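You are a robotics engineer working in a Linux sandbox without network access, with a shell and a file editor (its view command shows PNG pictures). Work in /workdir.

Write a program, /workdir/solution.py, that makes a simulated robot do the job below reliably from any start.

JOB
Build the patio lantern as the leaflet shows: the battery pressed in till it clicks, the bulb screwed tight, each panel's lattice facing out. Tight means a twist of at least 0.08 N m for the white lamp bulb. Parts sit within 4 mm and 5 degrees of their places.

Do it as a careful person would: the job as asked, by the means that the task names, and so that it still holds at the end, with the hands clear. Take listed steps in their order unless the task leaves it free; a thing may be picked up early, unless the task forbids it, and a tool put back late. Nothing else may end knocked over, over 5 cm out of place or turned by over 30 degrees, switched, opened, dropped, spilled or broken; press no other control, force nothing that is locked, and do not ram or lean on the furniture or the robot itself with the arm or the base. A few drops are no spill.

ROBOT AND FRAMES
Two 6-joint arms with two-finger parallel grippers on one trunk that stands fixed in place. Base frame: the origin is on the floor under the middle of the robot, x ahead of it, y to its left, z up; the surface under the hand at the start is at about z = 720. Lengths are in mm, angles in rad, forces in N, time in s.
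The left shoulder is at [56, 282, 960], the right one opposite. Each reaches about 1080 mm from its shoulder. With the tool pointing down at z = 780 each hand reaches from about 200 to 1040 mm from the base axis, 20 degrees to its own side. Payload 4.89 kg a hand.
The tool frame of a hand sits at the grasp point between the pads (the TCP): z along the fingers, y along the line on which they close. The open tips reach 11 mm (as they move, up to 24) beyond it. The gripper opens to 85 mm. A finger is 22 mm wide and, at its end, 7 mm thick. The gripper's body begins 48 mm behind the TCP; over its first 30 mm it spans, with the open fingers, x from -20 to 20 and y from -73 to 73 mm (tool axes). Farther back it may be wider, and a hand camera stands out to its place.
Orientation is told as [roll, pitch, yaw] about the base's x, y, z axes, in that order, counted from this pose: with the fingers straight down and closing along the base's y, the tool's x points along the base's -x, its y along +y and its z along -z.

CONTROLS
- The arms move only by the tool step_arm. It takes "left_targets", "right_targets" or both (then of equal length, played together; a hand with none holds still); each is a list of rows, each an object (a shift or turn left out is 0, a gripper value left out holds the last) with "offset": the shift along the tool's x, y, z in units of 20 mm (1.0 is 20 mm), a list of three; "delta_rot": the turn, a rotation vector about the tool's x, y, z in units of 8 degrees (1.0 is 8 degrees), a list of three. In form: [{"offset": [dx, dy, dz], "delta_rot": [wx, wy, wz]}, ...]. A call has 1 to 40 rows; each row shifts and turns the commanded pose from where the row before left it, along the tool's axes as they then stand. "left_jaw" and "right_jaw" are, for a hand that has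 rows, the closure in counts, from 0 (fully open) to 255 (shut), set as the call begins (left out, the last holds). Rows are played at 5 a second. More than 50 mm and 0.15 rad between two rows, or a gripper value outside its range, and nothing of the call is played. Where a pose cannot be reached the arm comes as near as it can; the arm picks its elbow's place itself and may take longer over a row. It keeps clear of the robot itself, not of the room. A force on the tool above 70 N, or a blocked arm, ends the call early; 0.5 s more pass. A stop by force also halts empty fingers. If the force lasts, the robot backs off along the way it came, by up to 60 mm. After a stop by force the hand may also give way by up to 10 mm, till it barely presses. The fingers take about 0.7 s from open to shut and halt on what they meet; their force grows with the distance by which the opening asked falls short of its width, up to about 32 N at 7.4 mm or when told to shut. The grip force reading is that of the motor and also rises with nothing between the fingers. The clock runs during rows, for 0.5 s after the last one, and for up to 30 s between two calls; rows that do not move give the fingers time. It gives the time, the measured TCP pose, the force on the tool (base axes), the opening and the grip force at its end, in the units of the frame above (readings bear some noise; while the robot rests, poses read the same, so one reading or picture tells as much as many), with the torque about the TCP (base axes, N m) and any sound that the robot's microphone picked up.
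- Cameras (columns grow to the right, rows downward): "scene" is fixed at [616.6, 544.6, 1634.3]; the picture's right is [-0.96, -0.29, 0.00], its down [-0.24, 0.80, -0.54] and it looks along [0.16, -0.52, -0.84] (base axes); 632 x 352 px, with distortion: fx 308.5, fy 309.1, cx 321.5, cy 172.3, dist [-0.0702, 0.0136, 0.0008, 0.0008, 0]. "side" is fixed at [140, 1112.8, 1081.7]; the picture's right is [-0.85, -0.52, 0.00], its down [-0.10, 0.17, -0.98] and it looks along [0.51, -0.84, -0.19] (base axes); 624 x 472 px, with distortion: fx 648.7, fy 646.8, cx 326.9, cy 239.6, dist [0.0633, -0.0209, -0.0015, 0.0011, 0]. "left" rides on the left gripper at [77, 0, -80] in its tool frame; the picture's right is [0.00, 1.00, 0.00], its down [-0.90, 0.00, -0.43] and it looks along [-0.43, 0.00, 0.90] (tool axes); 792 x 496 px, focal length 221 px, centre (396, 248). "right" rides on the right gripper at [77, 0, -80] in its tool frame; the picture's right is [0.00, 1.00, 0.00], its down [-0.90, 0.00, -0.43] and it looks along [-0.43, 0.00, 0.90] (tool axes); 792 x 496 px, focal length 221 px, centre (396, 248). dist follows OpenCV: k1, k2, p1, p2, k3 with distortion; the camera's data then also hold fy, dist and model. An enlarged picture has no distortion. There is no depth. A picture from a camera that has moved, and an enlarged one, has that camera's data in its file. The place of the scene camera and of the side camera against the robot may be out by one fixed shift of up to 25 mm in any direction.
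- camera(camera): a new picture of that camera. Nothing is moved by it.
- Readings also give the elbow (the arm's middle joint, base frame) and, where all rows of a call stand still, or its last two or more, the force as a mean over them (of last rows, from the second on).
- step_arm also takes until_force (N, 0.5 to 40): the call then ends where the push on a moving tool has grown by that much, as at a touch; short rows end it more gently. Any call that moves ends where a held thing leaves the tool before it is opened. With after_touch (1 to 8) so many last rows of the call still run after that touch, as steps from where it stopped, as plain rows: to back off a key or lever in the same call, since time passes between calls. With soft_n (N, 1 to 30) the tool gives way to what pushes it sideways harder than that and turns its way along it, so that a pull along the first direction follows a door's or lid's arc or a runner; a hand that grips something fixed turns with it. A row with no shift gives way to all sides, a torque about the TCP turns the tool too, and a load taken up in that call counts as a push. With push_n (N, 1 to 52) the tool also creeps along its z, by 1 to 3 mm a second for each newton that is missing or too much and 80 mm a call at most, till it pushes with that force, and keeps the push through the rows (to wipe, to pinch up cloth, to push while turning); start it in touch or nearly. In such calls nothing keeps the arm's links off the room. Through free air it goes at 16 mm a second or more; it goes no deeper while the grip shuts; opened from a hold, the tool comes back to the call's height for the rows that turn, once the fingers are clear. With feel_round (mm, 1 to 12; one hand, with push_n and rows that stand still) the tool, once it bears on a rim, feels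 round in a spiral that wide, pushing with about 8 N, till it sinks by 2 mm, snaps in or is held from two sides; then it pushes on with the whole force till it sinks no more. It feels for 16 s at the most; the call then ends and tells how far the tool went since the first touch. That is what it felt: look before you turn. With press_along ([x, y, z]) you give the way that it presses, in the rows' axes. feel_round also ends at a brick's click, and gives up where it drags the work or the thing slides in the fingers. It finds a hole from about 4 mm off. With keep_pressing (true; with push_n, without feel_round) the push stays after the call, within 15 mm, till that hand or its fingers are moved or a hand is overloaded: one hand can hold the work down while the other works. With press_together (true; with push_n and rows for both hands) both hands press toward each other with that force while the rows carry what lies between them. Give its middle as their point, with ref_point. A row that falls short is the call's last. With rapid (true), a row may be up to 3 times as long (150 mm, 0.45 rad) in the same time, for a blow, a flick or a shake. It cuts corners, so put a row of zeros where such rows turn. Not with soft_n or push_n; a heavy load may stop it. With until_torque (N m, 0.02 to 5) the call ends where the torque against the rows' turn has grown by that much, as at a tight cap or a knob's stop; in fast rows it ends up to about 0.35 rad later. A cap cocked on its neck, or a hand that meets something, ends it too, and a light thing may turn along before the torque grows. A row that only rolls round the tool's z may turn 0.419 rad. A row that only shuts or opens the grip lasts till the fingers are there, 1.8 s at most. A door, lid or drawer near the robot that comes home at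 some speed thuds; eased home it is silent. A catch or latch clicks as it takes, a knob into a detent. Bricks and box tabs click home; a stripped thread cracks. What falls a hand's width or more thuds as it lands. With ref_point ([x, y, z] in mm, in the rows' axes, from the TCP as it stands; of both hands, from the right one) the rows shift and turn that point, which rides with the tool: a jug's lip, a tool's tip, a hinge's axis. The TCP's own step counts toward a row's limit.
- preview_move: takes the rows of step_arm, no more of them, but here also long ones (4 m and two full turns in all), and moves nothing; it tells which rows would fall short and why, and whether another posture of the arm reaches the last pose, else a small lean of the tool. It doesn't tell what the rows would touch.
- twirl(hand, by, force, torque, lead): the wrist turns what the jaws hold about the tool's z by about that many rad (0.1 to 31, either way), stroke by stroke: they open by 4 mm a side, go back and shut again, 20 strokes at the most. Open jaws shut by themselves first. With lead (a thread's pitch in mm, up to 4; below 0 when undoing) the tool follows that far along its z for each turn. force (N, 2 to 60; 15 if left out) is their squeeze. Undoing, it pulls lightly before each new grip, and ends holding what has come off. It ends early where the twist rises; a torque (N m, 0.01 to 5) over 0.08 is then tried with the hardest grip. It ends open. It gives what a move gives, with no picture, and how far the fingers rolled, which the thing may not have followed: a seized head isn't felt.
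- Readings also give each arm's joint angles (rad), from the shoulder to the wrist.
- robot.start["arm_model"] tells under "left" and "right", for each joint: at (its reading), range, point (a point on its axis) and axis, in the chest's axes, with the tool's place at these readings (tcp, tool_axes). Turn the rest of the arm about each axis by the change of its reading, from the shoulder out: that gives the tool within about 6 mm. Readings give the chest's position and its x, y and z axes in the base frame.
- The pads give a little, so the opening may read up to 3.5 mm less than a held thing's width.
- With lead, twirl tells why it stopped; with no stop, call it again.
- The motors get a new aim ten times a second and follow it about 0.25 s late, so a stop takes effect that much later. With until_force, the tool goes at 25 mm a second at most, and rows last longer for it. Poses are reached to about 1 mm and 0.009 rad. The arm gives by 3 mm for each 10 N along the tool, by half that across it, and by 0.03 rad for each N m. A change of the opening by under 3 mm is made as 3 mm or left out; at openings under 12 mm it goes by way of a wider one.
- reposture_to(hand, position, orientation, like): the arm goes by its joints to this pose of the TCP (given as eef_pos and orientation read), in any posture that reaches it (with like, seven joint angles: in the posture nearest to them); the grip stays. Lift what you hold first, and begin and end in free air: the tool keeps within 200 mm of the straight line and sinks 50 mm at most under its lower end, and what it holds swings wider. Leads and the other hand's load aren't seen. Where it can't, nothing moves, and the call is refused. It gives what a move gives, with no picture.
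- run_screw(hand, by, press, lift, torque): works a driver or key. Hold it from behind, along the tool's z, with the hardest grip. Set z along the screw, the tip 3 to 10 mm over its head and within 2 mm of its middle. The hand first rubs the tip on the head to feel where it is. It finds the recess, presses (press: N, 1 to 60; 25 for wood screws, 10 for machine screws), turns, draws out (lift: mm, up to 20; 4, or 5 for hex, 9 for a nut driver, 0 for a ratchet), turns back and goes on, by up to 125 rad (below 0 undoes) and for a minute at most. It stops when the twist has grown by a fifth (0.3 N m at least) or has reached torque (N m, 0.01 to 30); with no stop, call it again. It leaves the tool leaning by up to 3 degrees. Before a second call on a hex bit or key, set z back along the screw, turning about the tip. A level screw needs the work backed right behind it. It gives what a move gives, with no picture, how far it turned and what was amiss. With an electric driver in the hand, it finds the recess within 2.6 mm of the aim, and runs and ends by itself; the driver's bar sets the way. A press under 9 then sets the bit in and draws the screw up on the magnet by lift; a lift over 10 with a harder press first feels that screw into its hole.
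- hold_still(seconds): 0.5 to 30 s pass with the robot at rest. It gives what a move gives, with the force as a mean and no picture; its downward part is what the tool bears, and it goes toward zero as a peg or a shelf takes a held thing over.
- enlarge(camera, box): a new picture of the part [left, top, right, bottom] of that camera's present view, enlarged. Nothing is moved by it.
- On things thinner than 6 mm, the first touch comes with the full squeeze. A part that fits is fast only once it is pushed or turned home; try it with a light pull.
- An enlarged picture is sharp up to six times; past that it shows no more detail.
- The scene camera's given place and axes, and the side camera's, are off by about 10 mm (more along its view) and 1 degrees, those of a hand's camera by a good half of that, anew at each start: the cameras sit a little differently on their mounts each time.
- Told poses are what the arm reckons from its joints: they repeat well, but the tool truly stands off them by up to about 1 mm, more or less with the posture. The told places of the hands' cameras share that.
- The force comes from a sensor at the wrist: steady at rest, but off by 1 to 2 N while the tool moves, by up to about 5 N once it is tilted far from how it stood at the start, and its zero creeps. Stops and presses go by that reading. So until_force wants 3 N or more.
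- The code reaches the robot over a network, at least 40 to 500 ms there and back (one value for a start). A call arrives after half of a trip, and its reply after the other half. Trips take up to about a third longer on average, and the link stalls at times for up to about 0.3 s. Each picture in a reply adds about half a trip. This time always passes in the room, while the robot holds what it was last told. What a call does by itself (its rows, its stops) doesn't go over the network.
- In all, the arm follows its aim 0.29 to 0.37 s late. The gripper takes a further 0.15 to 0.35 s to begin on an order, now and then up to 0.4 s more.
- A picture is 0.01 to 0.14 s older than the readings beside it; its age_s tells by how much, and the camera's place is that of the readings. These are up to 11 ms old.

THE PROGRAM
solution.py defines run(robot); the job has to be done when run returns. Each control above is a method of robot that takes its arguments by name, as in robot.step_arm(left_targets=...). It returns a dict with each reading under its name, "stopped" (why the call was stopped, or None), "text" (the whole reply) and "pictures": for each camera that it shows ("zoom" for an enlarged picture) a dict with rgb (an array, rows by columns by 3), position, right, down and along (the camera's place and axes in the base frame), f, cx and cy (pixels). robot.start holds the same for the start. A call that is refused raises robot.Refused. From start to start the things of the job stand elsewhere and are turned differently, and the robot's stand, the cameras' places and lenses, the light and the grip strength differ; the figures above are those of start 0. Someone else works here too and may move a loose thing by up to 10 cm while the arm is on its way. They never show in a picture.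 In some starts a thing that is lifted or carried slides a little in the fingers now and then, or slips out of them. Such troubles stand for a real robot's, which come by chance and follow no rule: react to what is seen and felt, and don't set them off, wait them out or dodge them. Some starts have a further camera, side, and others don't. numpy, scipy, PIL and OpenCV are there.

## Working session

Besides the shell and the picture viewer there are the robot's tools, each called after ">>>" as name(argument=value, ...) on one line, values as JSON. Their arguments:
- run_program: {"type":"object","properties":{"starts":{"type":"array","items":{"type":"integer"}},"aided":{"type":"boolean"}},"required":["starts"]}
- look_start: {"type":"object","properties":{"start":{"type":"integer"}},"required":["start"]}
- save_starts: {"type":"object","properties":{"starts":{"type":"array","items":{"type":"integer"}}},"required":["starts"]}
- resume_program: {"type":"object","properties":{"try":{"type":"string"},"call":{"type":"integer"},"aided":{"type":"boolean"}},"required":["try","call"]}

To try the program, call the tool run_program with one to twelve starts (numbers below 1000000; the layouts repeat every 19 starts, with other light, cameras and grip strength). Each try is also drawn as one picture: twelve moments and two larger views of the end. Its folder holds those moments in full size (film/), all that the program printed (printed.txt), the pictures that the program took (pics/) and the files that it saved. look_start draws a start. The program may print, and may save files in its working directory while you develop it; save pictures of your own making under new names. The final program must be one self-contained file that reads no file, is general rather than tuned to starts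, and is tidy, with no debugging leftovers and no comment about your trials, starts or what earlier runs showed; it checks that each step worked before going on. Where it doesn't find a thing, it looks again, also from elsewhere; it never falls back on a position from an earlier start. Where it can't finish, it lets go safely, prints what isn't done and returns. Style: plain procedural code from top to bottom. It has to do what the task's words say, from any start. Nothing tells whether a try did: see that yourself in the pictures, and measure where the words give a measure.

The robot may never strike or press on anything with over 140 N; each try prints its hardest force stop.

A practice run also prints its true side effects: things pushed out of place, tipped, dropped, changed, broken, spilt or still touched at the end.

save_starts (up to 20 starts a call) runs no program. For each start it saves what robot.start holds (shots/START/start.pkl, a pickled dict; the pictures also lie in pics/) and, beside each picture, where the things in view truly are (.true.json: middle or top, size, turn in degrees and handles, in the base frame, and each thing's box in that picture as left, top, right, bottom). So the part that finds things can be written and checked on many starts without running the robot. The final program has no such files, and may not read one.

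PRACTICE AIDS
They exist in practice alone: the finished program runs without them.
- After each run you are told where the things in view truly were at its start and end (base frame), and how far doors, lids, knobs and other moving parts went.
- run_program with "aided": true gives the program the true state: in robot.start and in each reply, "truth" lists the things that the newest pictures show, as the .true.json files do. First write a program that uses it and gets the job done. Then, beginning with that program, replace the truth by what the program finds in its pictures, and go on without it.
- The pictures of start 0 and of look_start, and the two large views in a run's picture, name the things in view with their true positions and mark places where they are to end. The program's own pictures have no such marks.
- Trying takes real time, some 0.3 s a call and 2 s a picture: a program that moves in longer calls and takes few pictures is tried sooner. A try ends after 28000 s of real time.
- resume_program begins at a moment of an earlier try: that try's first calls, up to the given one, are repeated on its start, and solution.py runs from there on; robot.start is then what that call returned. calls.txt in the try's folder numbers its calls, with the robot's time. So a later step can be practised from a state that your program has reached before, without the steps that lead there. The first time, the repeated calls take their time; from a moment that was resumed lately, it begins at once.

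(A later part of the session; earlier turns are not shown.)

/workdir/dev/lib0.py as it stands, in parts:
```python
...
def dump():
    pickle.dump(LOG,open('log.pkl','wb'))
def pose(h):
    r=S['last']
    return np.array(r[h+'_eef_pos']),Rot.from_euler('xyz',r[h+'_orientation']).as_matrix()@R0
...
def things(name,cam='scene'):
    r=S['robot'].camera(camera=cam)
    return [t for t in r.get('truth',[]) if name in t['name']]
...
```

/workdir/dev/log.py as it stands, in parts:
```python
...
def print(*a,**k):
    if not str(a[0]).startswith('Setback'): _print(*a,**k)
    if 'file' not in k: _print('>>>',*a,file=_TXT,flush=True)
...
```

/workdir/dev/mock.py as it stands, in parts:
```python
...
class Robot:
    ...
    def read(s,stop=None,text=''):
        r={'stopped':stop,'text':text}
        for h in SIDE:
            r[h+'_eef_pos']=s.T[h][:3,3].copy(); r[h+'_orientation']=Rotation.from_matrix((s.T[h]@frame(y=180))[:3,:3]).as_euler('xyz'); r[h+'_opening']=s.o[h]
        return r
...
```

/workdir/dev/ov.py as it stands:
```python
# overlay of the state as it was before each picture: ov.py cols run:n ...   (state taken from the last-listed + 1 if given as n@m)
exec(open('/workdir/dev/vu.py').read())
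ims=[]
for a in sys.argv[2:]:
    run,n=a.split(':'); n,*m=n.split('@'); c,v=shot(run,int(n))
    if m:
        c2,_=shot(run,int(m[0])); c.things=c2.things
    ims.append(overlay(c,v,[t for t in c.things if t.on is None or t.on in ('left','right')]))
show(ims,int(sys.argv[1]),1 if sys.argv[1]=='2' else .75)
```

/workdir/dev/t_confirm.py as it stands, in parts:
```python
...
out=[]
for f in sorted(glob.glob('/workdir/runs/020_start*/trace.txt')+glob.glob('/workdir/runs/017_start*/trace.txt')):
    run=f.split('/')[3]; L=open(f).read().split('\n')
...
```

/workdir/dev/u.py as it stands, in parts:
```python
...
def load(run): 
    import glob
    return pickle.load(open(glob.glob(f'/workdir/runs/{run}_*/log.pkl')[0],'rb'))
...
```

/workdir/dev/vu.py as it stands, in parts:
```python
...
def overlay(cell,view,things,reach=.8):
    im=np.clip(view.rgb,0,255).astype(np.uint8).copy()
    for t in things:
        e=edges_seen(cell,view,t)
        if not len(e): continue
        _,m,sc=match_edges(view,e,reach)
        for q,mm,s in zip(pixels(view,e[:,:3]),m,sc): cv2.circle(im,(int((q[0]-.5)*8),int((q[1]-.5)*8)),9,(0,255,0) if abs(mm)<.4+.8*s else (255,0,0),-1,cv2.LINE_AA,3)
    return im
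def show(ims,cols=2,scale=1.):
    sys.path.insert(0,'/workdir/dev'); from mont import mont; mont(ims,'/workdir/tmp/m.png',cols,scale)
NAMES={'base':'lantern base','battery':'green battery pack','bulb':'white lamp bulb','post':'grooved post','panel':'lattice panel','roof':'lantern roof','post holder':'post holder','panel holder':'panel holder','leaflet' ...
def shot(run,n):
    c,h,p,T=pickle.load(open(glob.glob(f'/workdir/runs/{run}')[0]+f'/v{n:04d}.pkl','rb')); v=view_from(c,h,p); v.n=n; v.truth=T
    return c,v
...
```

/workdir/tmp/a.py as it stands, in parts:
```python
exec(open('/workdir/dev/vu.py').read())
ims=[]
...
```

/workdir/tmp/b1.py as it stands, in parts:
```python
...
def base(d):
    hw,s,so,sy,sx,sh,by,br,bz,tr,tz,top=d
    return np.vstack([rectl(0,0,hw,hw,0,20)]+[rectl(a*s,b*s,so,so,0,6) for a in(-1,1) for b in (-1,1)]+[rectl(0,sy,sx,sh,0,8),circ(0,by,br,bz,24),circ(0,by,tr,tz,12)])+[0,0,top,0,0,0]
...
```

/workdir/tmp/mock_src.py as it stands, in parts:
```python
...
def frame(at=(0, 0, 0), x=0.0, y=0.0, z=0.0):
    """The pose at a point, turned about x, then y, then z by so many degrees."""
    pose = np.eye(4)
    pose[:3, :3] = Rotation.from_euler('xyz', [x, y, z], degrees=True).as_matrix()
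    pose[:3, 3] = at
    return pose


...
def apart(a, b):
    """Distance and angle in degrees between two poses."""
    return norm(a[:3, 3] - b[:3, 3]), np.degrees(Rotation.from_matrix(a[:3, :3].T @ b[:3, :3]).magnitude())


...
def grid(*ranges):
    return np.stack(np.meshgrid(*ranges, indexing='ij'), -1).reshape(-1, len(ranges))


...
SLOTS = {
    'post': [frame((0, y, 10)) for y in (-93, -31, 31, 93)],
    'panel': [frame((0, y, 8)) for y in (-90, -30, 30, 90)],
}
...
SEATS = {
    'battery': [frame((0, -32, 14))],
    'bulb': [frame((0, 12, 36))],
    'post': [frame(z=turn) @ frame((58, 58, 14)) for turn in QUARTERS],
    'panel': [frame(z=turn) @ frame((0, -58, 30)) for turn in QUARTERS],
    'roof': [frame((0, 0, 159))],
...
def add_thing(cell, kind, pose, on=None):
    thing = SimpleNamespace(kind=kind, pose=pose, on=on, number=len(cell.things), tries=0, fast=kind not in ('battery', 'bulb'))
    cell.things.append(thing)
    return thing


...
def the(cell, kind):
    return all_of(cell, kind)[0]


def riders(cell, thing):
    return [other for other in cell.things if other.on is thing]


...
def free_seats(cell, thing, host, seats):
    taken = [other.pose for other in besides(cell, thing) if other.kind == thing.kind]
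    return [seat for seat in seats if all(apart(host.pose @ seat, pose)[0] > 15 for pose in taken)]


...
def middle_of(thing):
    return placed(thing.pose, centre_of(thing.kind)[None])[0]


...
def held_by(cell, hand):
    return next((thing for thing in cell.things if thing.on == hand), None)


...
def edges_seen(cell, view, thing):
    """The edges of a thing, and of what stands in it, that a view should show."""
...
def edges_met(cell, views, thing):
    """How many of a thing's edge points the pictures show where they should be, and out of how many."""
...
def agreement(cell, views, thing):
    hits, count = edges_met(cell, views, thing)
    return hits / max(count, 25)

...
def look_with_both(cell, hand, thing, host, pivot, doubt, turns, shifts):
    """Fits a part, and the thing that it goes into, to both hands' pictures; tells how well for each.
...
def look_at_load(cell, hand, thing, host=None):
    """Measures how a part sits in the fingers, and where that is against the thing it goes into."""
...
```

```bash
cd /workdir && awk '/^[0-9]+ /{n=$1} n>=138&&n<=196' runs/020_start18/trace.txt | grep -v -e 'vote' -e 'enlarge' -e '^  [a-z]' -e mount -e cand | cut -c1-330
```

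```text
138 t=368 l insert/lower_in/glide 9 {'until_force': 4} [794.4  -9.9 820.5] F [1.1 0.  0.6] o 35.2 HELD bulb d=[-1.6  0.6  1.9] tilt=0/0 ["stopped in row 7 (left hand): the force on the tool changed by as much as was asked; the commanded pose now lies on the row's line, as far along as the tool got"]
139 t=370 l insert/lower_in/glide 3 {'until_force': 8} [794.4  -9.9 820.5] F [ 1.2 -0.1  1.1] o 35.2 HELD bulb d=[-1.6  0.6  1.9] tilt=0/0 ["stopped in row 3 (left hand): the force on the tool changed by as much as was asked; the commanded pose now lies on the row's line, as far along as the tool got"]
      fit [140, 141] bulb 0.95 d=[-0.5 -1.6  1.9] yaw=0.0 tilt=0.2/0
      fit [140, 141] base 0.92 d=[-0.3 -0.9  0.4] yaw=0.1 tilt=0.1/0
142 t=373 l lower_in/go/glide 4  [794.7  -9.3 834.2] F [ 0.8 -0.5 -0.4] o 35.2 HELD bulb d=[-1.7  1.   1.6] tilt=0/0 
      fit [143, 144] bulb 0.92 d=[ 0.1 -1.8  1. ] yaw=0.0 tilt=0.2/0
      fit [143, 144] base 0.90 d=[-0.2 -1.   0.3] yaw=1.0 tilt=0.1/0
145 t=375 l insert/line_up/glide 2 {'until_force': 5} [794.6  -9.3 831.8] F [ 1.  -0.5  0.1] o 35.2 HELD bulb d=[-1.5  1.1  0.6] tilt=0/0 
      fit [146, 147] bulb 0.97 d=[-1.  -1.7  0.9] yaw=0.0 tilt=0.2/0
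      fit [146, 147] base 0.91 d=[-0.2 -0.8  0.2] yaw=1.0 tilt=0.1/0
148 t=377 l insert/line_up/glide 2 {'until_force': 5} [794.6  -9.2 831.7] F [ 0.6 -0.8  0. ] o 35.2 HELD bulb d=[-1.8  0.4  0.8] tilt=1/0 
149 t=380 l insert/lower_in/glide 9 {'until_force': 4} [794.5  -9.7 820.6] F [ 1.9 -0.4  0.3] o 35.2 HELD bulb d=[-0.9  0.7  1.7] tilt=0/0 ["stopped in row 8 (left hand): the force on the tool changed by as much as was asked; the commanded pose now lies on the row's line, as far along as the tool got"]
150 t=381 l insert/lower_in/glide 2 {'until_force': 8} [794.6  -9.7 820.6] F [1.4 0.  1.3] o 35.2 HELD bulb d=[-0.8  0.8  1.7] tilt=0/0 ["stopped in row 2 (left hand): the force on the tool changed by as much as was asked; the commanded pose now lies on the row's line, as far along as the tool got"]
      fit [151, 152] bulb 0.95 d=[-0.3 -1.4  1.8] yaw=0.0 tilt=0.1/0
      fit [151, 152] base 0.92 d=[-0.  -0.8  0.3] yaw=0.1 tilt=0.1/0
153 t=384 l lower_in/go/glide 4  [793.6  -9.3 834.3] F [ 0.8  0.6 -0.2] o 35.2 HELD bulb d=[-2.4  0.2  1.5] tilt=0/0 
      fit [154, 155] bulb 0.97 d=[-0.7 -2.   1.7] yaw=0.0 tilt=0.1/0
      fit [154, 155] base 0.91 d=[ 0.  -0.8  0.4] yaw=1.0 tilt=0.1/0
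156 t=386 l insert/line_up/glide 2 {'until_force': 5} [795.   -8.9 831. ] F [ 0.7  0.  -0.4] o 35.2 HELD bulb d=[-1.5  0.7  1.4] tilt=0/0 
      fit [157, 158] bulb 0.93 d=[-0.6 -1.6  1.2] yaw=-0.0 tilt=0.1/0
      fit [157, 158] base 0.90 d=[-0.4 -0.9  0.3] yaw=1.1 tilt=0.1/0
159 t=388 l insert/line_up/glide 2 {'until_force': 5} [794.5  -8.6 832.1] F [ 0.8 -0.2 -0.6] o 35.2 HELD bulb d=[-2.   1.1  1.3] tilt=0/0 
160 t=391 l insert/lower_in/glide 9 {'until_force': 4} [794.5  -9.4 820.5] F [ 0.5 -0.2  0.9] o 35.2 HELD bulb d=[-1.8  0.9  1.7] tilt=0/0 ["stopped in row 8 (left hand): the force on the tool changed by as much as was asked; the commanded pose now lies on the row's line, as far along as the tool got"]
161 t=392 l insert/lower_in/glide 2 {'until_force': 8} [794.5  -9.5 820.5] F [0.4 0.  1.4] o 35.2 HELD bulb d=[-1.9  1.   1.7] tilt=0/0 ["stopped in row 2 (left hand): the force on the tool changed by as much as was asked; the commanded pose now lies on the row's line, as far along as the tool got"]
      fit [162, 163] bulb 0.97 d=[-0.5 -2.2  1.9] yaw=0.0 tilt=0.4/0
      fit [162, 163] base 0.93 d=[-0.4 -0.5  0.3] yaw=0.1 tilt=0.1/0
164 t=395 l lower_in/go/glide 4  [794.8  -9.6 834.3] F [ 1.1  0.5 -0.9] o 35.2 HELD bulb d=[-2.6  0.4  1.7] tilt=0/0 
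>>> Setback: the bulb does not go in.
165 t=396 l get_clear 2  [794.5  -9.2 870.4] F [-0.1  0.4 -0.7] o 35.2 HELD bulb d=[-1.9  0.7  1.8] tilt=0/0 
166 t=398 l insert/carry/travel 3  [794.3  -8.5 978.3] F [0.8 0.3 0. ] o 35.2 HELD bulb d=[-2.2  0.7  1.7] tilt=0/0 
167 t=399 l insert/carry/travel 2  [794.2  -7.  977.9] F [ 0.9 -0.7 -0.1] o 35.2 HELD bulb d=[-1.8  0.5  1.3] tilt=0/0 
168 t=406 l insert/carry/travel 6 {'until_force': 15} [794.4  -7.2 845.6] F [1.3 0.2 0. ] o 35.2 HELD bulb d=[-1.1  0.2  1. ] tilt=0/0 
169 t=407 l travel/settle/glide 2  [794.7  -8.8 846.8] F [ 1.3 -0.2 -0.7] o 35.2 HELD bulb d=[-2.  -0.   1.2] tilt=0/0 
      fit [170, 171] bulb 0.97 d=[-1.  -1.6  1. ] yaw=-0.0 tilt=0.2/0
      fit [170, 171] base 0.90 d=[-0.4 -0.7  0.4] yaw=0.1 tilt=0.1/0
172 t=410 l insert/line_up/glide 5 {'until_force': 5} [794.5  -8.9 832.1] F [ 0.1 -0.2  0.2] o 35.2 HELD bulb d=[-1.6  0.6  1.3] tilt=0/0 
      fit [173, 174] bulb 0.97 d=[-0.2 -1.5  1.4] yaw=0.0 tilt=0.4/0
      fit [173, 174] base 0.90 d=[-0.3 -0.7  0.4] yaw=0.0 tilt=0.1/0
175 t=412 l insert/line_up/glide 2 {'until_force': 5} [794.7  -8.8 831.1] F [ 0.2  0.4 -0.1] o 35.2 HELD bulb d=[-1.2  1.   1.3] tilt=0/0 
176 t=414 l insert/lower_in/glide 9 {'until_force': 4} [794.3  -9.3 820.4] F [ 1.5 -0.7  0.7] o 35.2 HELD bulb d=[-1.8  0.9  1.7] tilt=0/0 ["stopped in row 7 (left hand): the force on the tool changed by as much as was asked; the commanded pose now lies on the row's line, as far along as the tool got"]
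177 t=416 l insert/lower_in/glide 2 {'until_force': 8} [794.3  -9.3 820.4] F [ 1.3 -0.7  0.7] o 35.2 HELD bulb d=[-1.7  0.9  1.7] tilt=0/0 ["stopped in row 2 (left hand): the force on the tool changed by as much as was asked; the commanded pose now lies on the row's line, as far along as the tool got"]
      fit [178, 179] bulb 0.95 d=[-0.5 -2.1  1.9] yaw=-0.0 tilt=0.0/0
      fit [178, 179] base 0.91 d=[-0.1 -0.4  0.2] yaw=0.1 tilt=0.1/0
180 t=419 l lower_in/go/glide 4  [794.6  -9.2 834.2] F [ 1.1  0.  -0.8] o 35.2 HELD bulb d=[-1.8  1.1  1.7] tilt=0/0 
      fit [181, 182] bulb 0.94 d=[-0.1 -1.9  1.3] yaw=0.0 tilt=0.1/0
      fit [181, 182] base 0.92 d=[-0.1 -0.5  0.3] yaw=0.1 tilt=0.1/0
183 t=421 l insert/line_up/glide 2 {'until_force': 5} [795.   -8.2 831.9] F [0.7 0.2 0.1] o 35.2 HELD bulb d=[-1.2 -0.   1. ] tilt=0/0 
      fit [184, 185] bulb 0.95 d=[-0.7 -1.5  1.1] yaw=-0.0 tilt=0.2/0
      fit [184, 185] base 0.90 d=[-0.2 -0.6  0.1] yaw=0.1 tilt=0.1/0
186 t=423 l insert/line_up/glide 2 {'until_force': 5} [794.   -8.  830.9] F [ 0.7  0.1 -0.2] o 35.2 HELD bulb d=[-2.3  0.7  1.1] tilt=0/0 
187 t=426 l insert/lower_in/glide 9 {'until_force': 4} [794.3  -9.1 820.5] F [ 1.8 -0.1 -1.4] o 35.2 HELD bulb d=[-2.2  1.   0.7] tilt=0/0 ["stopped in row 7 (left hand): the force on the tool changed by as much as was asked; the commanded pose now lies on the row's line, as far along as the tool got"]
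188 t=427 l insert/lower_in/glide 3 {'until_force': 8} [794.3  -9.1 820.5] F [ 0.8 -0.3  0.4] o 35.2 HELD bulb d=[-2.2  1.   1.7] tilt=0/0 ["stopped in row 3 (left hand): the force on the tool changed by as much as was asked; the commanded pose now lies on the row's line, as far along as the tool got"]
      fit [189, 190] bulb 0.98 d=[-0.4 -2.2  1.7] yaw=0.0 tilt=0.3/0
      fit [189, 190] base 0.89 d=[-0.2 -1.6  0.2] yaw=0.1 tilt=0.1/0
191 t=431 l install/screw_bulb 10 {'push_n': 6, 'until_torque': 0.15} [794.5  -7.3 819.9] F [4.5 1.1 3. ] o 35.2 HELD bulb d=[-1.3  1.   1.1] tilt=0/1 
192 t=510 l install/screw_bulb 0 {'hand': 'left', 'by': 25, 'lead': 1.75, 'torque': 0.15} [795.3  -8.5 815.7] F [ 0.4  0.1 -0.3] o 52.0  ['fingers rolled: 16.842', 'strokes: 8', 'stopped: the twist at the wrist rose to the torque asked for']
193 t=512 l install/let_go/set_jaws 2 {'left_jaw': 33} [795.3  -8.5 815.7] F [ 0.4  0.7 -0.3] o 74.1  
194 t=514 l let_go/go/glide 5  [795.3  -8.7 860.9] F [ 0.4  0.5 -1.4] o 74.1  
      fit [195, 196] bulb 0.87 d=[-0.6 -0.2  0.7] yaw=-0.0 tilt=0.2/0
      fit [195, 196] base 0.91 d=[-0.7 -0.7  0.4] yaw=0.7 tilt=0.1/0
```

```bash
cd /workdir && awk '/^[0-9]+ /{n=$1} n>=396&&n<=404' runs/017_start0/trace.txt | grep -v -e 'vote' -e '^  [a-z]' -e mount -e cand | cut -c1-230; echo; awk '/^[0-9]+ /{n=$1} n>=164&&n<=172' runs/017_start8/trace.txt | grep -v -e 'vote' -e '^  [a-z]' -e mount -e cand | cut -c1-230; grep -h '>>> Setback' runs/020_start*/trace.txt runs/017_start*/trace.txt | sort | uniq -c | sort -rn
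```

```text
396 look_with_both/close_up/picture_of enlarge {'camera': 'left', 'box': [276, 58, 541, 224]}
      fit [395, 396] roof 0.64 d=[ 0.7  0.4 -2. ] yaw=0.3 tilt=3.2/0
      fit [395, 396] base 0.51 d=[26.3 17.7  1.3] yaw=2.2 tilt=0.0/0
397 t=860 r insert/line_up/glide 2 {'until_force': 5} [824.7  69.5 957.2] F [ 0.5  0.4 -3. ] o 23.9 HELD roof d=[ 0.  -0.4 -2.9] tilt=3/0 
398 look_with_both/close_up/picture_of enlarge {'camera': 'right', 'box': [153, 49, 665, 369]}
399 look_with_both/close_up/picture_of enlarge {'camera': 'left', 'box': [277, 55, 545, 223]}
      fit [398, 399] roof 0.97 d=[ 0.1  0.5 -0.6] yaw=0.4 tilt=3.4/3
      fit [398, 399] base 0.48 d=[24.3 14.9  1.3] yaw=2.0 tilt=0.0/0
400 t=862 r insert/line_up/glide 2 {'until_force': 5} [824.8  67.9 955.5] F [ 2.   0.4 -2.8] o 23.9 HELD roof d=[ 0.6  0.3 -0.5] tilt=0/0 
401 look_with_both/close_up/picture_of enlarge {'camera': 'right', 'box': [161, 57, 655, 366]}
402 look_with_both/close_up/picture_of enlarge {'camera': 'left', 'box': [277, 57, 543, 224]}
      fit [401, 402] roof 0.59 d=[ 0.2 -0.2 -3.4] yaw=-0.1 tilt=3.6/0
      fit [401, 402] base 0.43 d=[27.6 19.   1.4] yaw=2.5 tilt=0.0/0
>>> Setback: the base is not where it was.
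403 t=864 r get_clear 2  [823.9  67.8 991.6] F [ 0.7  0.3 -3.1] o 23.9 HELD roof d=[-0.4  0.4 -2.3] tilt=0/4 
404 t=870 l find/man_lookout/travel 26  [ 619.5  200.4 1230.6] F [ 1.5  1.2 -0.9] o 26.0  

164 look_with_both/close_up/picture_of enlarge {'camera': 'right', 'box': [315, 72, 481, 176]}
      fit [163, 164] bulb 0.92 d=[-0.   0.4  1.2] yaw=-0.0 tilt=0.2/0
      fit [163, 164] base 0.99 d=[-0.3  0.7  0.5] yaw=-0.4 tilt=0.1/0
165 t=462 l take_hand/park/travel 2  [715.8 -46.2 933.9] F [-0.1  0.4 -0.3] o 74.2  
166 t=467 l take_hand/park/travel 24  [ 470.1  538.  1082.4] F [ 0.8 -0.1  0.5] o 74.2  
167 t=468 l travel/settle/glide 2  [ 469.4  540.2 1080.3] F [ 0.6 -0.1  0.6] o 74.2  
168 t=476 r pick_up/reach_for/travel 35 {'right_jaw': 123} [ 794.4 -218.1  938.2] F [ 0.  -0.2  0.2] o 44.2  
169 t=478 r pick_up/reach_for/travel 3 {'until_force': 15} [ 794.7 -218.   926.6] F [0.8 0.  0.5] o 44.2  
170 look_at/close_up/picture_of enlarge {'camera': 'right', 'box': [165, 167, 629, 458]}
      fit [170] post holder 0.54 d=[-21.8  59.1  -0.1] yaw=-0.5 tilt=0.0/0
>>> Setback: the post holder is not where it was.
171 t=480 r get_clear 2  [ 794.8 -218.3  962.6] F [ 0.8 -0.6 -0.5] o 44.2  
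172 t=483 l find/man_lookout/travel 14  [ 619.7  200.3 1229.9] F [ 0.   0.7 -0.1] o 74.2  
     21 >>> Setback: the panel slipped out of the fingers.
     21 >>> Setback: the panel cannot be seen anywhere.
     14 >>> Setback: the post slipped out of the fingers.
     13 >>> Setback: the panel does not go in.
     11 >>> Setback: the post could not be stood up.
     10 >>> Setback: there is no place for the base from which the lantern can be built.
     10 >>> Setback: the base cannot be seen anywhere.
      9 >>> Setback: the right hand was stopped on its way.
      7 >>> Setback: the panel cannot be got hold of.
      7 >>> Setback: the battery could not be stood up.
      6 >>> Setback: the panel does not sit right.
      4 >>> Setback: the bulb slipped out of the fingers.
      4 >>> Setback: the battery slipped out of the fingers.
      3 >>> Setback: the roof slipped out of the fingers.
      3 >>> Setback: the base is not where it was.
      3 >>> Setback: the base did not keep still.
      2 >>> Setback: the roof cannot be seen anywhere.
      2 >>> Setback: the post is not where it was.
      2 >>> Setback: the panel is not where it was.
      2 >>> Setback: the battery is not where it was.
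      1 >>> Setback: the roof could not be lined up.
      1 >>> Setback: the post holder is not where it was.
      1 >>> Setback: the fingers missed the panel.
      1 >>> Setback: the fingers missed the battery.
      1 >>> Setback: the fingers met something on the way to the panel.
      1 >>> Setback: the bulb does not go in.
      1 >>> Setback: the bulb cannot be seen anywhere.
```

```bash
cd /workdir && cat > tmp/st2.py <<'E'
import re,glob,numpy as np,collections
R=collections.defaultdict(list)
for f in sorted(glob.glob('/workdir/runs/0[12][0789]_start*/trace.txt')):
    if '/010_' in f: continue
    L=open(f).read().split('\n')
    for i,l in enumerate(L[:-1]):
        m=re.match(r'\s+fit \[(\d+), (\d+)\] (\w+) ([\d.]+) d=\[(.*?)\]',l); b=re.match(r'\s+fit \[(\d+), (\d+)\] (base|p\w+ holder) ([\d.]+) d=\[(.*?)\]',L[i+1])
        if m and b and m[1]==b[1] and m[3]!='base':
            R[m[3],b[3]].append((float(b[4]),round(float(np.linalg.norm(np.array(b[5].split(),float))),1),float(m[4]),round(float(np.linalg.norm(np.array(m[5].split(),float))),1),f.split('/')[3],int(m[1])))
for k,v in R.items():
    print(k,len(v),'host',np.percentile([x[0] for x in v],[1,5,50]),'part',np.percentile([x[2] for x in v],[1,5,50]))
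    print('   host low',sorted(v)[:5]); print('   host off',[x for x in v if x[1]>3][:6]); print('   part low',sorted(v,key=lambda x:x[2])[:5]); print('   part off',[x for x in v if x[3]>3.5][:8])
E
python3 tmp/st2.py
```

```text
('battery', 'base') 117 host [0.9116 0.94   0.97  ] part [0.9  0.91 0.98]
   host low [(0.91, 1.1, 0.96, 1.7, '020_start18', 90), (0.91, 1.2, 0.99, 1.4, '020_start18', 87), (0.92, 0.8, 0.99, 2.2, '017_start12', 91), (0.92, 0.9, 0.97, 1.6, '017_start12', 96), (0.93, 0.6, 0.93, 0.8, '020_start23', 167)]
   host off []
   part low [(1.0, 1.7, 0.87, 1.8, '017_start2', 137), (0.99, 1.1, 0.9, 0.7, '018_start22', 117), (0.99, 1.6, 0.9, 1.2, '020_start16', 141), (0.98, 0.8, 0.91, 1.4, '017_start11', 139), (0.98, 2.2, 0.91, 1.8, '017_start5', 130)]
   part off []
('bulb', 'base') 132 host [0.89 0.9  0.95] part [0.7724 0.8455 0.94  ]
   host low [(0.88, 1.6, 0.91, 3.0, '018_start17', 177), (0.89, 0.8, 0.94, 0.8, '017_start9', 200), (0.89, 1.3, 0.95, 2.1, '018_start18', 140), (0.89, 1.6, 0.98, 2.8, '020_start18', 189), (0.9, 0.6, 0.95, 2.0, '020_start18', 184)]
   host off []
   part low [(0.98, 0.8, 0.64, 0.6, '017_start1', 175), (0.94, 1.4, 0.76, 5.9, '018_start7', 173), (0.94, 1.4, 0.8, 4.8, '018_start7', 167), (0.93, 0.6, 0.81, 3.4, '020_start13', 176), (0.97, 0.7, 0.83, 1.3, '020_start15', 164)]
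   part off [(0.94, 1.4, 0.8, 4.8, '018_start7', 167), (0.94, 1.4, 0.76, 5.9, '018_start7', 173)]
('post', 'base') 369 host [0.8568 0.88   0.93  ] part [0.84 0.89 0.96]
   host low [(0.82, 0.8, 0.93, 0.6, '018_start18', 224), (0.84, 1.0, 0.97, 0.9, '018_start18', 246), (0.85, 0.6, 0.93, 0.7, '018_start18', 221), (0.85, 1.0, 0.97, 1.3, '018_start18', 249), (0.86, 0.8, 0.88, 1.5, '018_start18', 174)]
   host off []
   part low [(0.93, 0.5, 0.75, 2.2, '020_start18', 272), (0.9, 0.5, 0.78, 2.5, '020_start18', 265), (0.9, 0.6, 0.8, 2.1, '020_start18', 262), (0.92, 1.5, 0.84, 1.2, '018_start13', 261), (0.94, 0.9, 0.84, 0.7, '020_start13', 217)]
   part off [(0.91, 1.2, 0.89, 3.7, '020_start14', 206)]
('panel', 'base') 488 host [0.66 0.74 0.91] part [0.7074 0.83   0.95  ]
   host low [(0.64, 1.3, 0.95, 2.0, '020_start7', 472), (0.65, 1.1, 0.96, 3.6, '020_start7', 482), (0.65, 1.4, 0.97, 2.0, '020_start7', 475), (0.65, 1.9, 0.83, 2.7, '018_start7', 556), (0.66, 0.6, 0.97, 1.0, '020_start7', 469)]
   host off []
   part low [(0.7, 1.7, 0.48, 44.2, '018_start7', 416), (0.67, 1.2, 0.5, 4.5, '020_start23', 715), (0.89, 1.0, 0.62, 3.4, '018_start13', 398), (0.97, 0.7, 0.63, 14.7, '020_start16', 421), (0.79, 1.1, 0.69, 12.3, '018_start13', 389)]
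   part off [(0.81, 1.9, 0.83, 10.0, '017_start9', 388), (0.79, 1.1, 0.69, 12.3, '018_start13', 389), (0.81, 0.9, 0.71, 4.3, '018_start13', 392), (0.87, 1.1, 0.75, 7.4, '018_start13', 401), (0.88, 1.4, 0.87, 7.2, '018_start14', 355), (0.91, 2.1, 0.78, 11.2, '018_start15', 442), (0.89, 1.3, 0.98, 4.1, '018_start17', 356), (0.9, 1.7, 0.8, 7.7, '018_start17', 419)]
('roof', 'base') 80 host [0.4695 0.5895 0.955 ] part [0.6295 0.8285 0.94  ]
   host low [(0.43, 33.5, 0.59, 3.4, '017_start0', 401), (0.48, 28.5, 0.97, 0.8, '017_start0', 398), (0.51, 31.7, 0.64, 2.2, '017_start0', 395), (0.58, 26.6, 0.93, 1.1, '017_start0', 392), (0.59, 20.9, 0.84, 0.8, '017_start0', 387)]
   host off [(0.77, 4.8, 0.8, 4.0, '017_start0', 378), (0.74, 8.3, 0.95, 0.4, '017_start0', 381), (0.6, 14.3, 0.96, 0.4, '017_start0', 384), (0.59, 20.9, 0.84, 0.8, '017_start0', 387), (0.58, 26.6, 0.93, 1.1, '017_start0', 392), (0.51, 31.7, 0.64, 2.2, '017_start0', 395)]
   part low [(0.43, 33.5, 0.59, 3.4, '017_start0', 401), (0.51, 31.7, 0.64, 2.2, '017_start0', 395), (0.97, 5.6, 0.72, 4.4, '018_start17', 513), (0.77, 4.8, 0.8, 4.0, '017_start0', 378), (0.98, 4.7, 0.83, 0.6, '018_start17', 482)]
   part off [(0.77, 4.8, 0.8, 4.0, '017_start0', 378), (0.97, 5.6, 0.72, 4.4, '018_start17', 513)]
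('panel', 'panel holder') 88 host [0.61 0.63 0.77] part [0.6735 0.6935 0.84  ]
   host low [(0.61, 1.3, 0.8, 1.3, '020_start18', 378), (0.61, 1.7, 0.83, 1.4, '020_start18', 375), (0.62, 1.2, 0.74, 2.7, '020_start18', 372), (0.63, 1.5, 0.87, 4.7, '018_start14', 616), (0.63, 1.6, 0.86, 5.0, '018_start14', 607)]
   host off [(0.71, 3.4, 0.87, 4.2, '018_start17', 320), (0.75, 4.3, 0.91, 5.0, '018_start17', 323), (0.73, 3.6, 0.77, 3.6, '018_start7', 515), (0.74, 3.8, 0.79, 4.5, '018_start7', 518), (0.73, 3.9, 0.72, 4.5, '018_start7', 521), (0.93, 3.2, 0.89, 2.7, '020_start17', 302)]
   part low [(0.88, 0.8, 0.63, 5.8, '018_start13', 408), (0.86, 1.8, 0.68, 5.0, '018_start13', 437), (0.87, 1.6, 0.69, 4.9, '018_start13', 434), (0.85, 1.8, 0.69, 4.5, '018_start13', 440), (0.85, 1.6, 0.69, 3.3, '018_start13', 443)]
   part off [(0.88, 0.8, 0.63, 5.8, '018_start13', 408), (0.87, 1.0, 0.7, 4.4, '018_start13', 411), (0.86, 1.4, 0.78, 3.8, '018_start13', 417), (0.87, 1.6, 0.69, 4.9, '018_start13', 434), (0.86, 1.8, 0.68, 5.0, '018_start13', 437), (0.85, 1.8, 0.69, 4.5, '018_start13', 440), (0.84, 1.8, 0.73, 3.9, '018_start13', 446), (0.85, 1.9, 0.75, 4.1, '018_start13', 449)]
```

```bash
cd /workdir && awk '/^[0-9]+ /{n=$1} n>=364&&n<=394' runs/017_start0/trace.txt | grep -v -e 'vote' -e '^  [a-z]' -e mount -e cand -e enlarge | cut -c1-230; python3 dev/ov.py 2 017_start0:375@378 017_start0:376@378 017_start0:378@381 017_start0:379@381
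```

```text
364 t=824 r pick_up/reach_for/travel 5 {'until_force': 15} [ 691.1 -295.8  827.7] F [ 0.7 -0.6 -1.1] o 48.1  
365 t=825 r travel/settle/glide 2  [ 690.9 -294.7  827.7] F [ 0.6  0.  -1.1] o 48.1  
      fit [366] roof 1.00 d=[0.3 0.4 0.1] yaw=-0.4 tilt=0.0/0
367 t=827 r reach_for/go/glide 2  [ 689.4 -293.2  813.3] F [ 1.3 -0.5 -0.3] o 48.1  
368 t=829 r install/pick_up/glide 7 {'until_force': 8} [ 689.6 -293.2  778.5] F [ 0.1  0.8 -0.1] o 48.1  
369 t=830 r pick_up/close_on/set_jaws 2 {'right_jaw': 255} [ 689.5 -293.2  778.5] F [0.8 0.  1.2] o 23.9  
370 t=833 r pick_up/go/glide 7  [ 689.2 -293.1  828.1] F [ 0.4  0.4 -3.4] o 23.9 HELD roof d=[-0.1 -0.4 -0.3] tilt=0/0 
371 t=834 r insert/carry/travel 4  [ 689.  -293.   972.6] F [ 0.6  0.2 -4.3] o 23.9 HELD roof d=[-0.3 -0.8  0.3] tilt=0/0 
372 t=837 r insert/carry/travel 12  [799.7  52.7 969.6] F [ 0.8 -0.2 -2.2] o 23.9 HELD roof d=[ 0.8 -0.8  0.1] tilt=0/0 
373 t=841 l insert/post_watcher/travel 14  [ 829.4  391.2 1131.6] F [0.3 0.5 0.8] o 26.0  
374 t=842 l travel/settle/glide 2  [ 829.7  391.5 1130.1] F [ 0.2 -0.3  1. ] o 26.0  
      fit [375, 376] roof 0.97 d=[-0.1  0.4 -0.5] yaw=0.2 tilt=0.2/0
      fit [375, 376] base 0.97 d=[-0.4 -1.1  0.4] yaw=-0.1 tilt=0.1/0
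377 t=844 r insert/line_up/glide 4 {'until_force': 5} [799.   52.  954.6] F [ 0.6  0.5 -1.6] o 23.9 HELD roof d=[ 0.1 -0.1 -0. ] tilt=0/0 
      fit [378, 379] roof 0.80 d=[ 1.8 -1.3 -3.3] yaw=-0.2 tilt=0.3/0
      fit [378, 379] base 0.77 d=[3.8 2.9 0.4] yaw=0.7 tilt=0.0/0
380 t=847 r insert/line_up/glide 3 {'until_force': 5} [801.9  57.  957.6] F [ 1.  -0.2 -2.6] o 23.9 HELD roof d=[ 0.3  1.7 -3.5] tilt=0/0 
      fit [381, 382] roof 0.95 d=[-0.3  0.2  0.2] yaw=-0.2 tilt=0.2/0
      fit [381, 382] base 0.74 d=[7.4 3.8 0.6] yaw=0.5 tilt=0.0/0
383 t=849 r insert/line_up/glide 3 {'until_force': 5} [808.1  56.6 954.4] F [ 0.2  0.2 -2.6] o 23.9 HELD roof d=[-0.1  0.1  0. ] tilt=0/0 
      fit [384, 385] roof 0.96 d=[ 0.2 -0.2 -0.3] yaw=-0.3 tilt=0.3/0
      fit [384, 385] base 0.60 d=[12.   7.7  0.7] yaw=0.4 tilt=0.0/0
386 t=851 r insert/line_up/glide 3 {'until_force': 5} [811.8  61.3 955.3] F [ 0.8 -0.1 -2.8] o 23.9 HELD roof d=[ 0.2 -0.2 -0.4] tilt=1/0 
      fit [387, 388] roof 0.84 d=[-0.2  0.4 -0.7] yaw=0.3 tilt=0.5/1
      fit [387, 388] base 0.59 d=[17.4 11.5  0.8] yaw=1.1 tilt=0.0/0
389 t=853 r insert/line_up/glide 3 {'until_force': 5} [817.8  64.  955.1] F [ 1.  -0.5 -3.1] o 23.9 HELD roof d=[ 0.3 -0.  -0.9] tilt=0/0 
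>>> Setback: the roof could not be lined up.
390 t=854 r get_clear 2  [817.1  64.1 990.9] F [ 0.8  0.1 -2.4] o 23.9 HELD roof d=[-0.3 -0.5 -1. ] tilt=0/0 
391 t=855 r insert/carry/travel 2  [817.5  64.4 970.4] F [ 1.2  0.1 -3. ] o 23.9 HELD roof d=[-0.4 -0.8 -0.5] tilt=0/0 
      fit [392, 393] roof 0.93 d=[-0.3  0.6 -0.9] yaw=0.4 tilt=0.4/0
      fit [392, 393] base 0.58 d=[22.6 14.   1.2] yaw=1.5 tilt=0.0/0
394 t=858 r insert/line_up/glide 5 {'until_force': 5} [822.6  67.  956. ] F [ 0.5  0.5 -2.3] o 23.9 HELD roof d=[ 0.7 -0.  -0.4] tilt=0/0 
```

View /workdir/tmp/m.png

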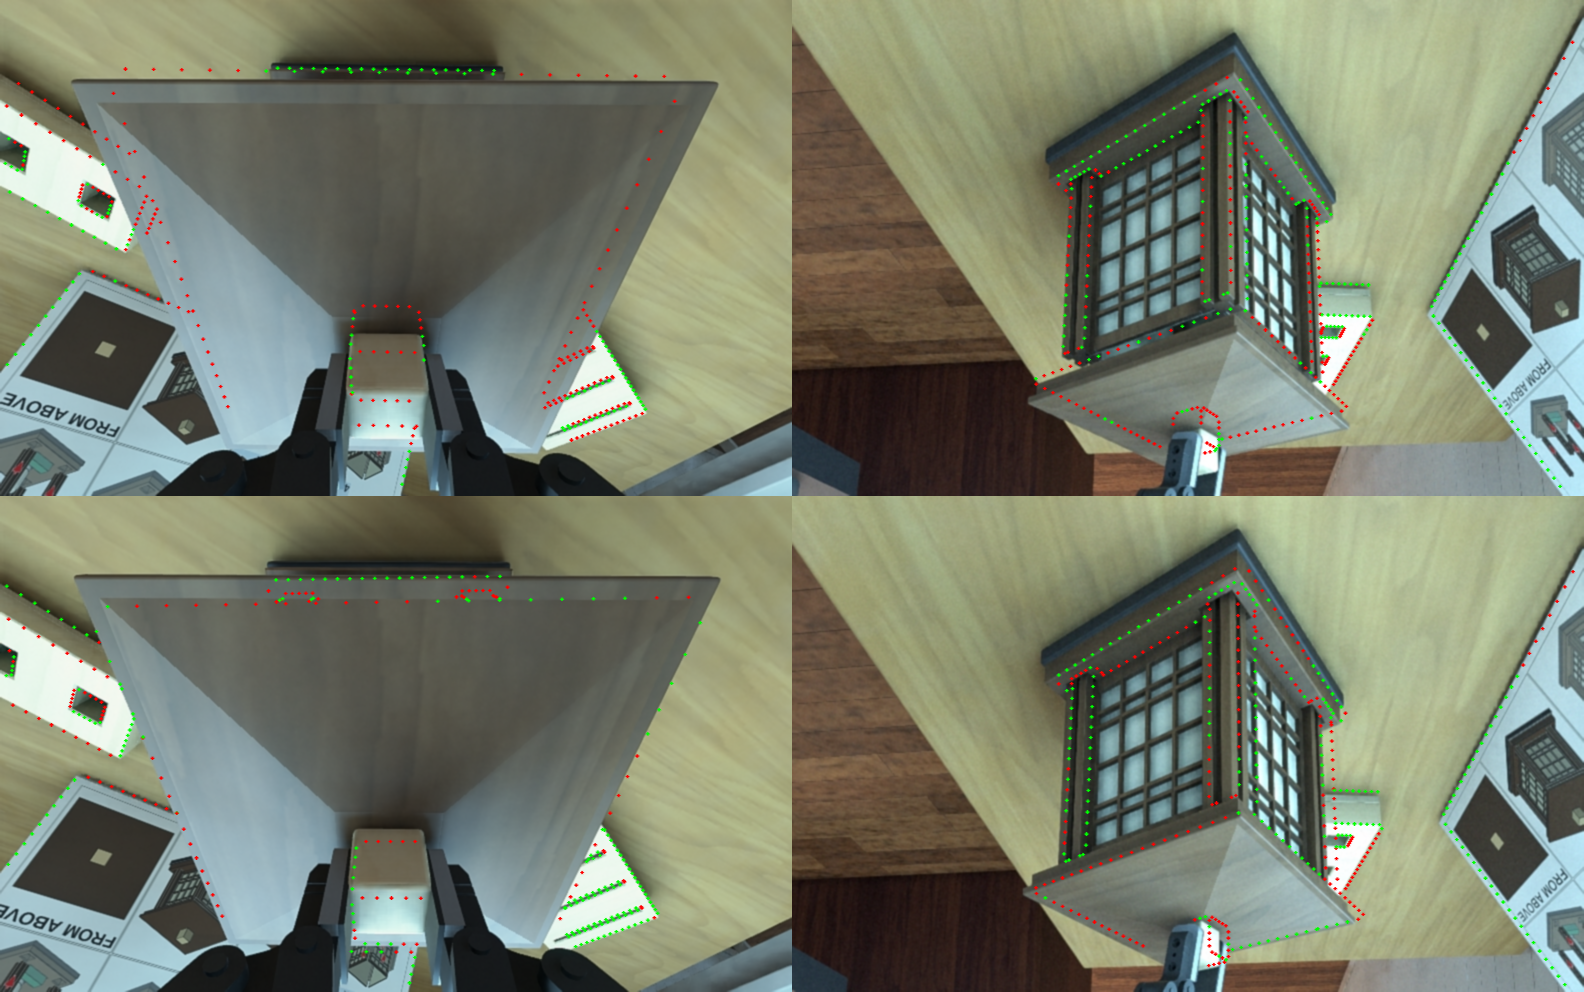

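```bash
cd /workdir && cat > dev/t_roof.py <<'E'
exec(open('/workdir/dev/vu.py').read())
import re
HALF={'base':23.5,'battery':18,'bulb':37,'post':78,'panel':69.5,'roof':28}
def err(v,t): 
    m=(t.pose@[0,0,HALF[t.kind],1])[:3]; return min((m-x['centre'] for x in v.truth[NAMES[t.kind]]),key=norm)
kind=sys.argv[1]; E=[]
for f in sorted(glob.glob('/workdir/runs/0[12][078]_start*/trace.txt')):
    if '/010_' in f: continue
    run=f.split('/')[3]; L=open(f).read().split('\n')
    for i,l in enumerate(L):
        m=re.match(r'\s+fit \[(\d+), (\d+)\] '+kind,l)
        if m and 'base' in L[i+1] and 'line_up' in ' '.join(L[i+2:i+5]):
            c,v=shot(run,int(m[1])); _,w=shot(run,int(m[2])); base=the(c,'base'); t=held_by(c,v.hand)
            if norm(err(w,base))>3: continue
            q=[v,w]; close_up=lambda *a:q.pop(0); picture_of=None
            try: look_at_load(c,v.hand,t,base); s=''
            except Setback as e: s=str(e)
            a=[agreement(c,[v,w],x) for x in (t,base)]; rel=err(w,t)-err(w,base); E.append(rel)
            if norm(rel)>2 or s or min(a)<.8: print(run,m[1],err(w,t),err(w,base),np.round(a,2),len(edges_seen(c,v,base)),s)
print(len(E),np.mean(E,0),np.std(E,0))
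E
time OMP_NUM_THREADS=1 python3 dev/t_roof.py roof
```

```text
017_start1 393 [ 0.65  0.07 -0.6 ] [ 0.11 -1.99 -0.63] [0.95 0.95] 0 
017_start10 394 [-0.48  1.26 -0.15] [-2.18 -0.49  0.14] [0.98 0.77] 0 
017_start9 436 [-0.6   0.42 -0.52] [-0.54 -2.37 -0.56] [0.92 0.83] 0 
018_start17 473 [-0.33 -0.34 -0.69] [ 0.11 -0.17 -0.09] [0.9 0.7] 0 
018_start17 491 [-0.24  0.66 -0.68] [ 1.61 -1.21 -1.08] [0.96 0.97] 0 
018_start17 497 [-0.14  0.36 -1.13] [ 1.58 -1.48 -1.11] [0.95 0.98] 0 
018_start18 512 [ 0.24  0.11 -0.9 ] [ 0.44 -0.79 -0.16] [0.89 0.77] 0 
020_start7 499 [-0.85  0.09 -0.09] [-0.49 -1.66  0.23] [0.94 0.78] 0 
020_start7 511 [-0.4  -0.09 -1.08] [-0.15 -1.39 -0.21] [0.84 0.73] 0 
020_start7 514 [-1.02 -0.23 -0.35] [-0.07 -1.61 -0.24] [0.86 0.74] 0 
48 [ 0.09  0.79 -0.35] [0.81 0.77 0.42]
real	0m20.765s
user	0m20.045s
sys	0m0.368s
```

```bash
cd /workdir && cat > dev/t_riders.py <<'E'
# per-rider agreement in the two-hand looks, with the truth of each rider, and of phantoms in the free seats
exec(open('/workdir/dev/vu.py').read())
import re
out=[]
for f in sorted(glob.glob('/workdir/runs/020_start*/trace.txt')+glob.glob('/workdir/runs/017_start*/trace.txt')):
    run=f.split('/')[3]; L=open(f).read().split('\n'); seen=0
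    for i,l in enumerate(L):
        m=re.match(r'\s+fit \[(\d+), (\d+)\] (panel|roof|post) ',l)
        if not(m and 'base' in L[i+1]): continue
        conf='let_go' in ' '.join(L[i-4:i]); first='travel' in L[i-3]
        if not(conf or first) or (m[3]=='post' and not conf): continue
        c,v=shot(run,int(m[1])); _,w=shot(run,int(m[2])); base=the(c,'base'); t=held_by(c,v.hand)
        q=[v,w]; close_up=lambda *a:q.pop(0)
        try:
            if conf:
                t=min([x for x in c.things if x.kind==m[3] and x.on is None],key=lambda x:apart(x.pose,base.pose)[0])
                look_with_both(c,v.hand,t,base,t.pose,(0.4,0.4,2,0.4,0.4,1),[frame()],grid([0],[0],[0]))
            else: look_at_load(c,v.hand,t,base)
        except Setback: continue
        for r in riders(c,base):
            if r.kind in SLOTS:
                T=w.truth[NAMES[r.kind]]; mid=middle_of(r)
                tt=[x for x in T if norm(x['centre']-mid)<25]
                ok=bool(tt) and norm(tt[-1]['centre']-mid)<3
                out.append((run,int(m[1]),t.kind,conf,r.kind,'ok' if ok else 'bad',*map(int,edges_met(c,[v,w],r))))
        for kind in SLOTS:
            ph=add_thing(c,kind,frame(),None)
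            for s in free_seats(c,ph,base,SEATS[kind]):
                ph.pose=base.pose@s
                if kind=='post' or t.kind=='panel': out.append((run,int(m[1]),t.kind,conf,kind,'phantom',*map(int,edges_met(c,[v,w],ph))))
            c.things.pop()
pickle.dump(out,open('/workdir/tmp/riders.pkl','wb'))
E
cat > tmp/b.py <<'E'
import pickle,numpy as np
out=pickle.load(open('/workdir/tmp/riders.pkl','rb'))
for kind in ('post','panel'):
  for st in ('ok','bad','phantom'):
    for held in ('post','panel','roof'):
        A=[o for o in out if o[4]==kind and o[5]==st and o[2]==held]; R=[o for o in A if o[7]>45]
        if R:
            a=np.array([o[6]/o[7] for o in R]); print(kind,st,'with',held,len(R),'of',len(A),np.percentile(a,[0,1,5,50,95,100]).round(2), [(R[j][0],R[j][1],R[j][6],R[j][7]) for j in np.argsort(a)[:4]] if st=='ok' else '')
E
OMP_NUM_THREADS=1 python3 dev/t_riders.py; python3 tmp/b.py
```

```text
post ok with post 116 of 129 [0.76 0.76 0.79 0.94 1.   1.  ] [('017_start11', 283, 71, 94), ('020_start22', 412, 58, 76), ('020_start18', 272, 59, 77), ('017_start11', 283, 58, 75)]
post ok with panel 687 of 687 [0.28 0.57 0.71 0.93 0.99 1.  ] [('017_start5', 319, 31, 112), ('020_start23', 767, 32, 74), ('020_start18', 407, 57, 119), ('020_start23', 799, 37, 75)]
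post ok with roof 50 of 128 [0.51 0.54 0.67 0.93 0.99 1.  ] [('017_start10', 394, 27, 53), ('020_start17', 452, 32, 55), ('017_start10', 394, 47, 72), ('017_start9', 433, 38, 55)]
post bad with panel 45 of 45 [0.19 0.2  0.31 0.45 0.66 0.94] 
post bad with roof 3 of 8 [0.28 0.29 0.32 0.69 0.72 0.72] 
post phantom with post 130 of 132 [0.03 0.04 0.06 0.21 0.36 0.41] 
panel ok with panel 193 of 233 [0.53 0.58 0.67 0.94 1.   1.  ] [('020_start17', 363, 29, 55), ('017_start12', 350, 33, 60), ('020_start7', 469, 32, 55), ('020_start21', 530, 36, 58)]
panel bad with panel 13 of 16 [0.31 0.32 0.35 0.46 0.8  0.99] 
panel phantom with panel 360 of 398 [0.05 0.08 0.14 0.26 0.51 0.98] 
```

```bash
cd /workdir && cat > tmp/a.py <<'E'
exec(open('/workdir/dev/vu.py').read())
ims=[]
for run,n in (('017_start5',319),('020_start18',407),('020_start17',363)):
    c,v=shot(run,n); _,w=shot(run,n+1); base=the(c,'base'); t=held_by(c,v.hand)
    q=[v,w]; close_up=lambda *a:q.pop(0)
    if t: look_at_load(c,v.hand,t,base)
    else:
        t=min([x for x in c.things if x.kind=='panel' and x.on is None],key=lambda x:apart(x.pose,base.pose)[0])
        look_with_both(c,v.hand,t,base,t.pose,(0.4,0.4,2,0.4,0.4,1),[frame()],grid([0],[0],[0]))
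    print(run,n,[(r.kind,edges_met(c,[v],r),edges_met(c,[w],r)) for r in riders(c,base)])
    ims+=[overlay(c,x,[base,t]) for x in (v,w)]
show(ims,2,1)
E
python3 tmp/a.py | sed 's/np.int64//g'
```

```text
017_start5 319 [('battery', ((29), 31), ((21), 21)), ('bulb', ((44), 52), ((10), 23)), ('post', ((64), 75), ((53), 75)), ('post', ((67), 75), ((57), 75)), ('post', ((58), 58), ((30), 46)), ('post', ((14), 37), ((17), 75))]
020_start18 407 [('battery', ((20), 20), ((15), 25)), ('bulb', ((45), 54), ((9), 22)), ('post', ((27), 44), ((30), 75)), ('post', ((60), 60), ((65), 75)), ('post', ((56), 58), ((23), 41)), ('post', ((24), 24), ((60), 75))]
020_start17 363 [('battery', ((31), 32), ((20), 23)), ('bulb', ((44), 52), ((16), 18)), ('post', ((56), 59), ((33), 36)), ('post', ((59), 59), ((44), 75)), ('post', ((47), 48), ((67), 75)), ('post', ((70), 75), ((63), 75)), ('panel', ((16), 16), ((13), 39))]
```

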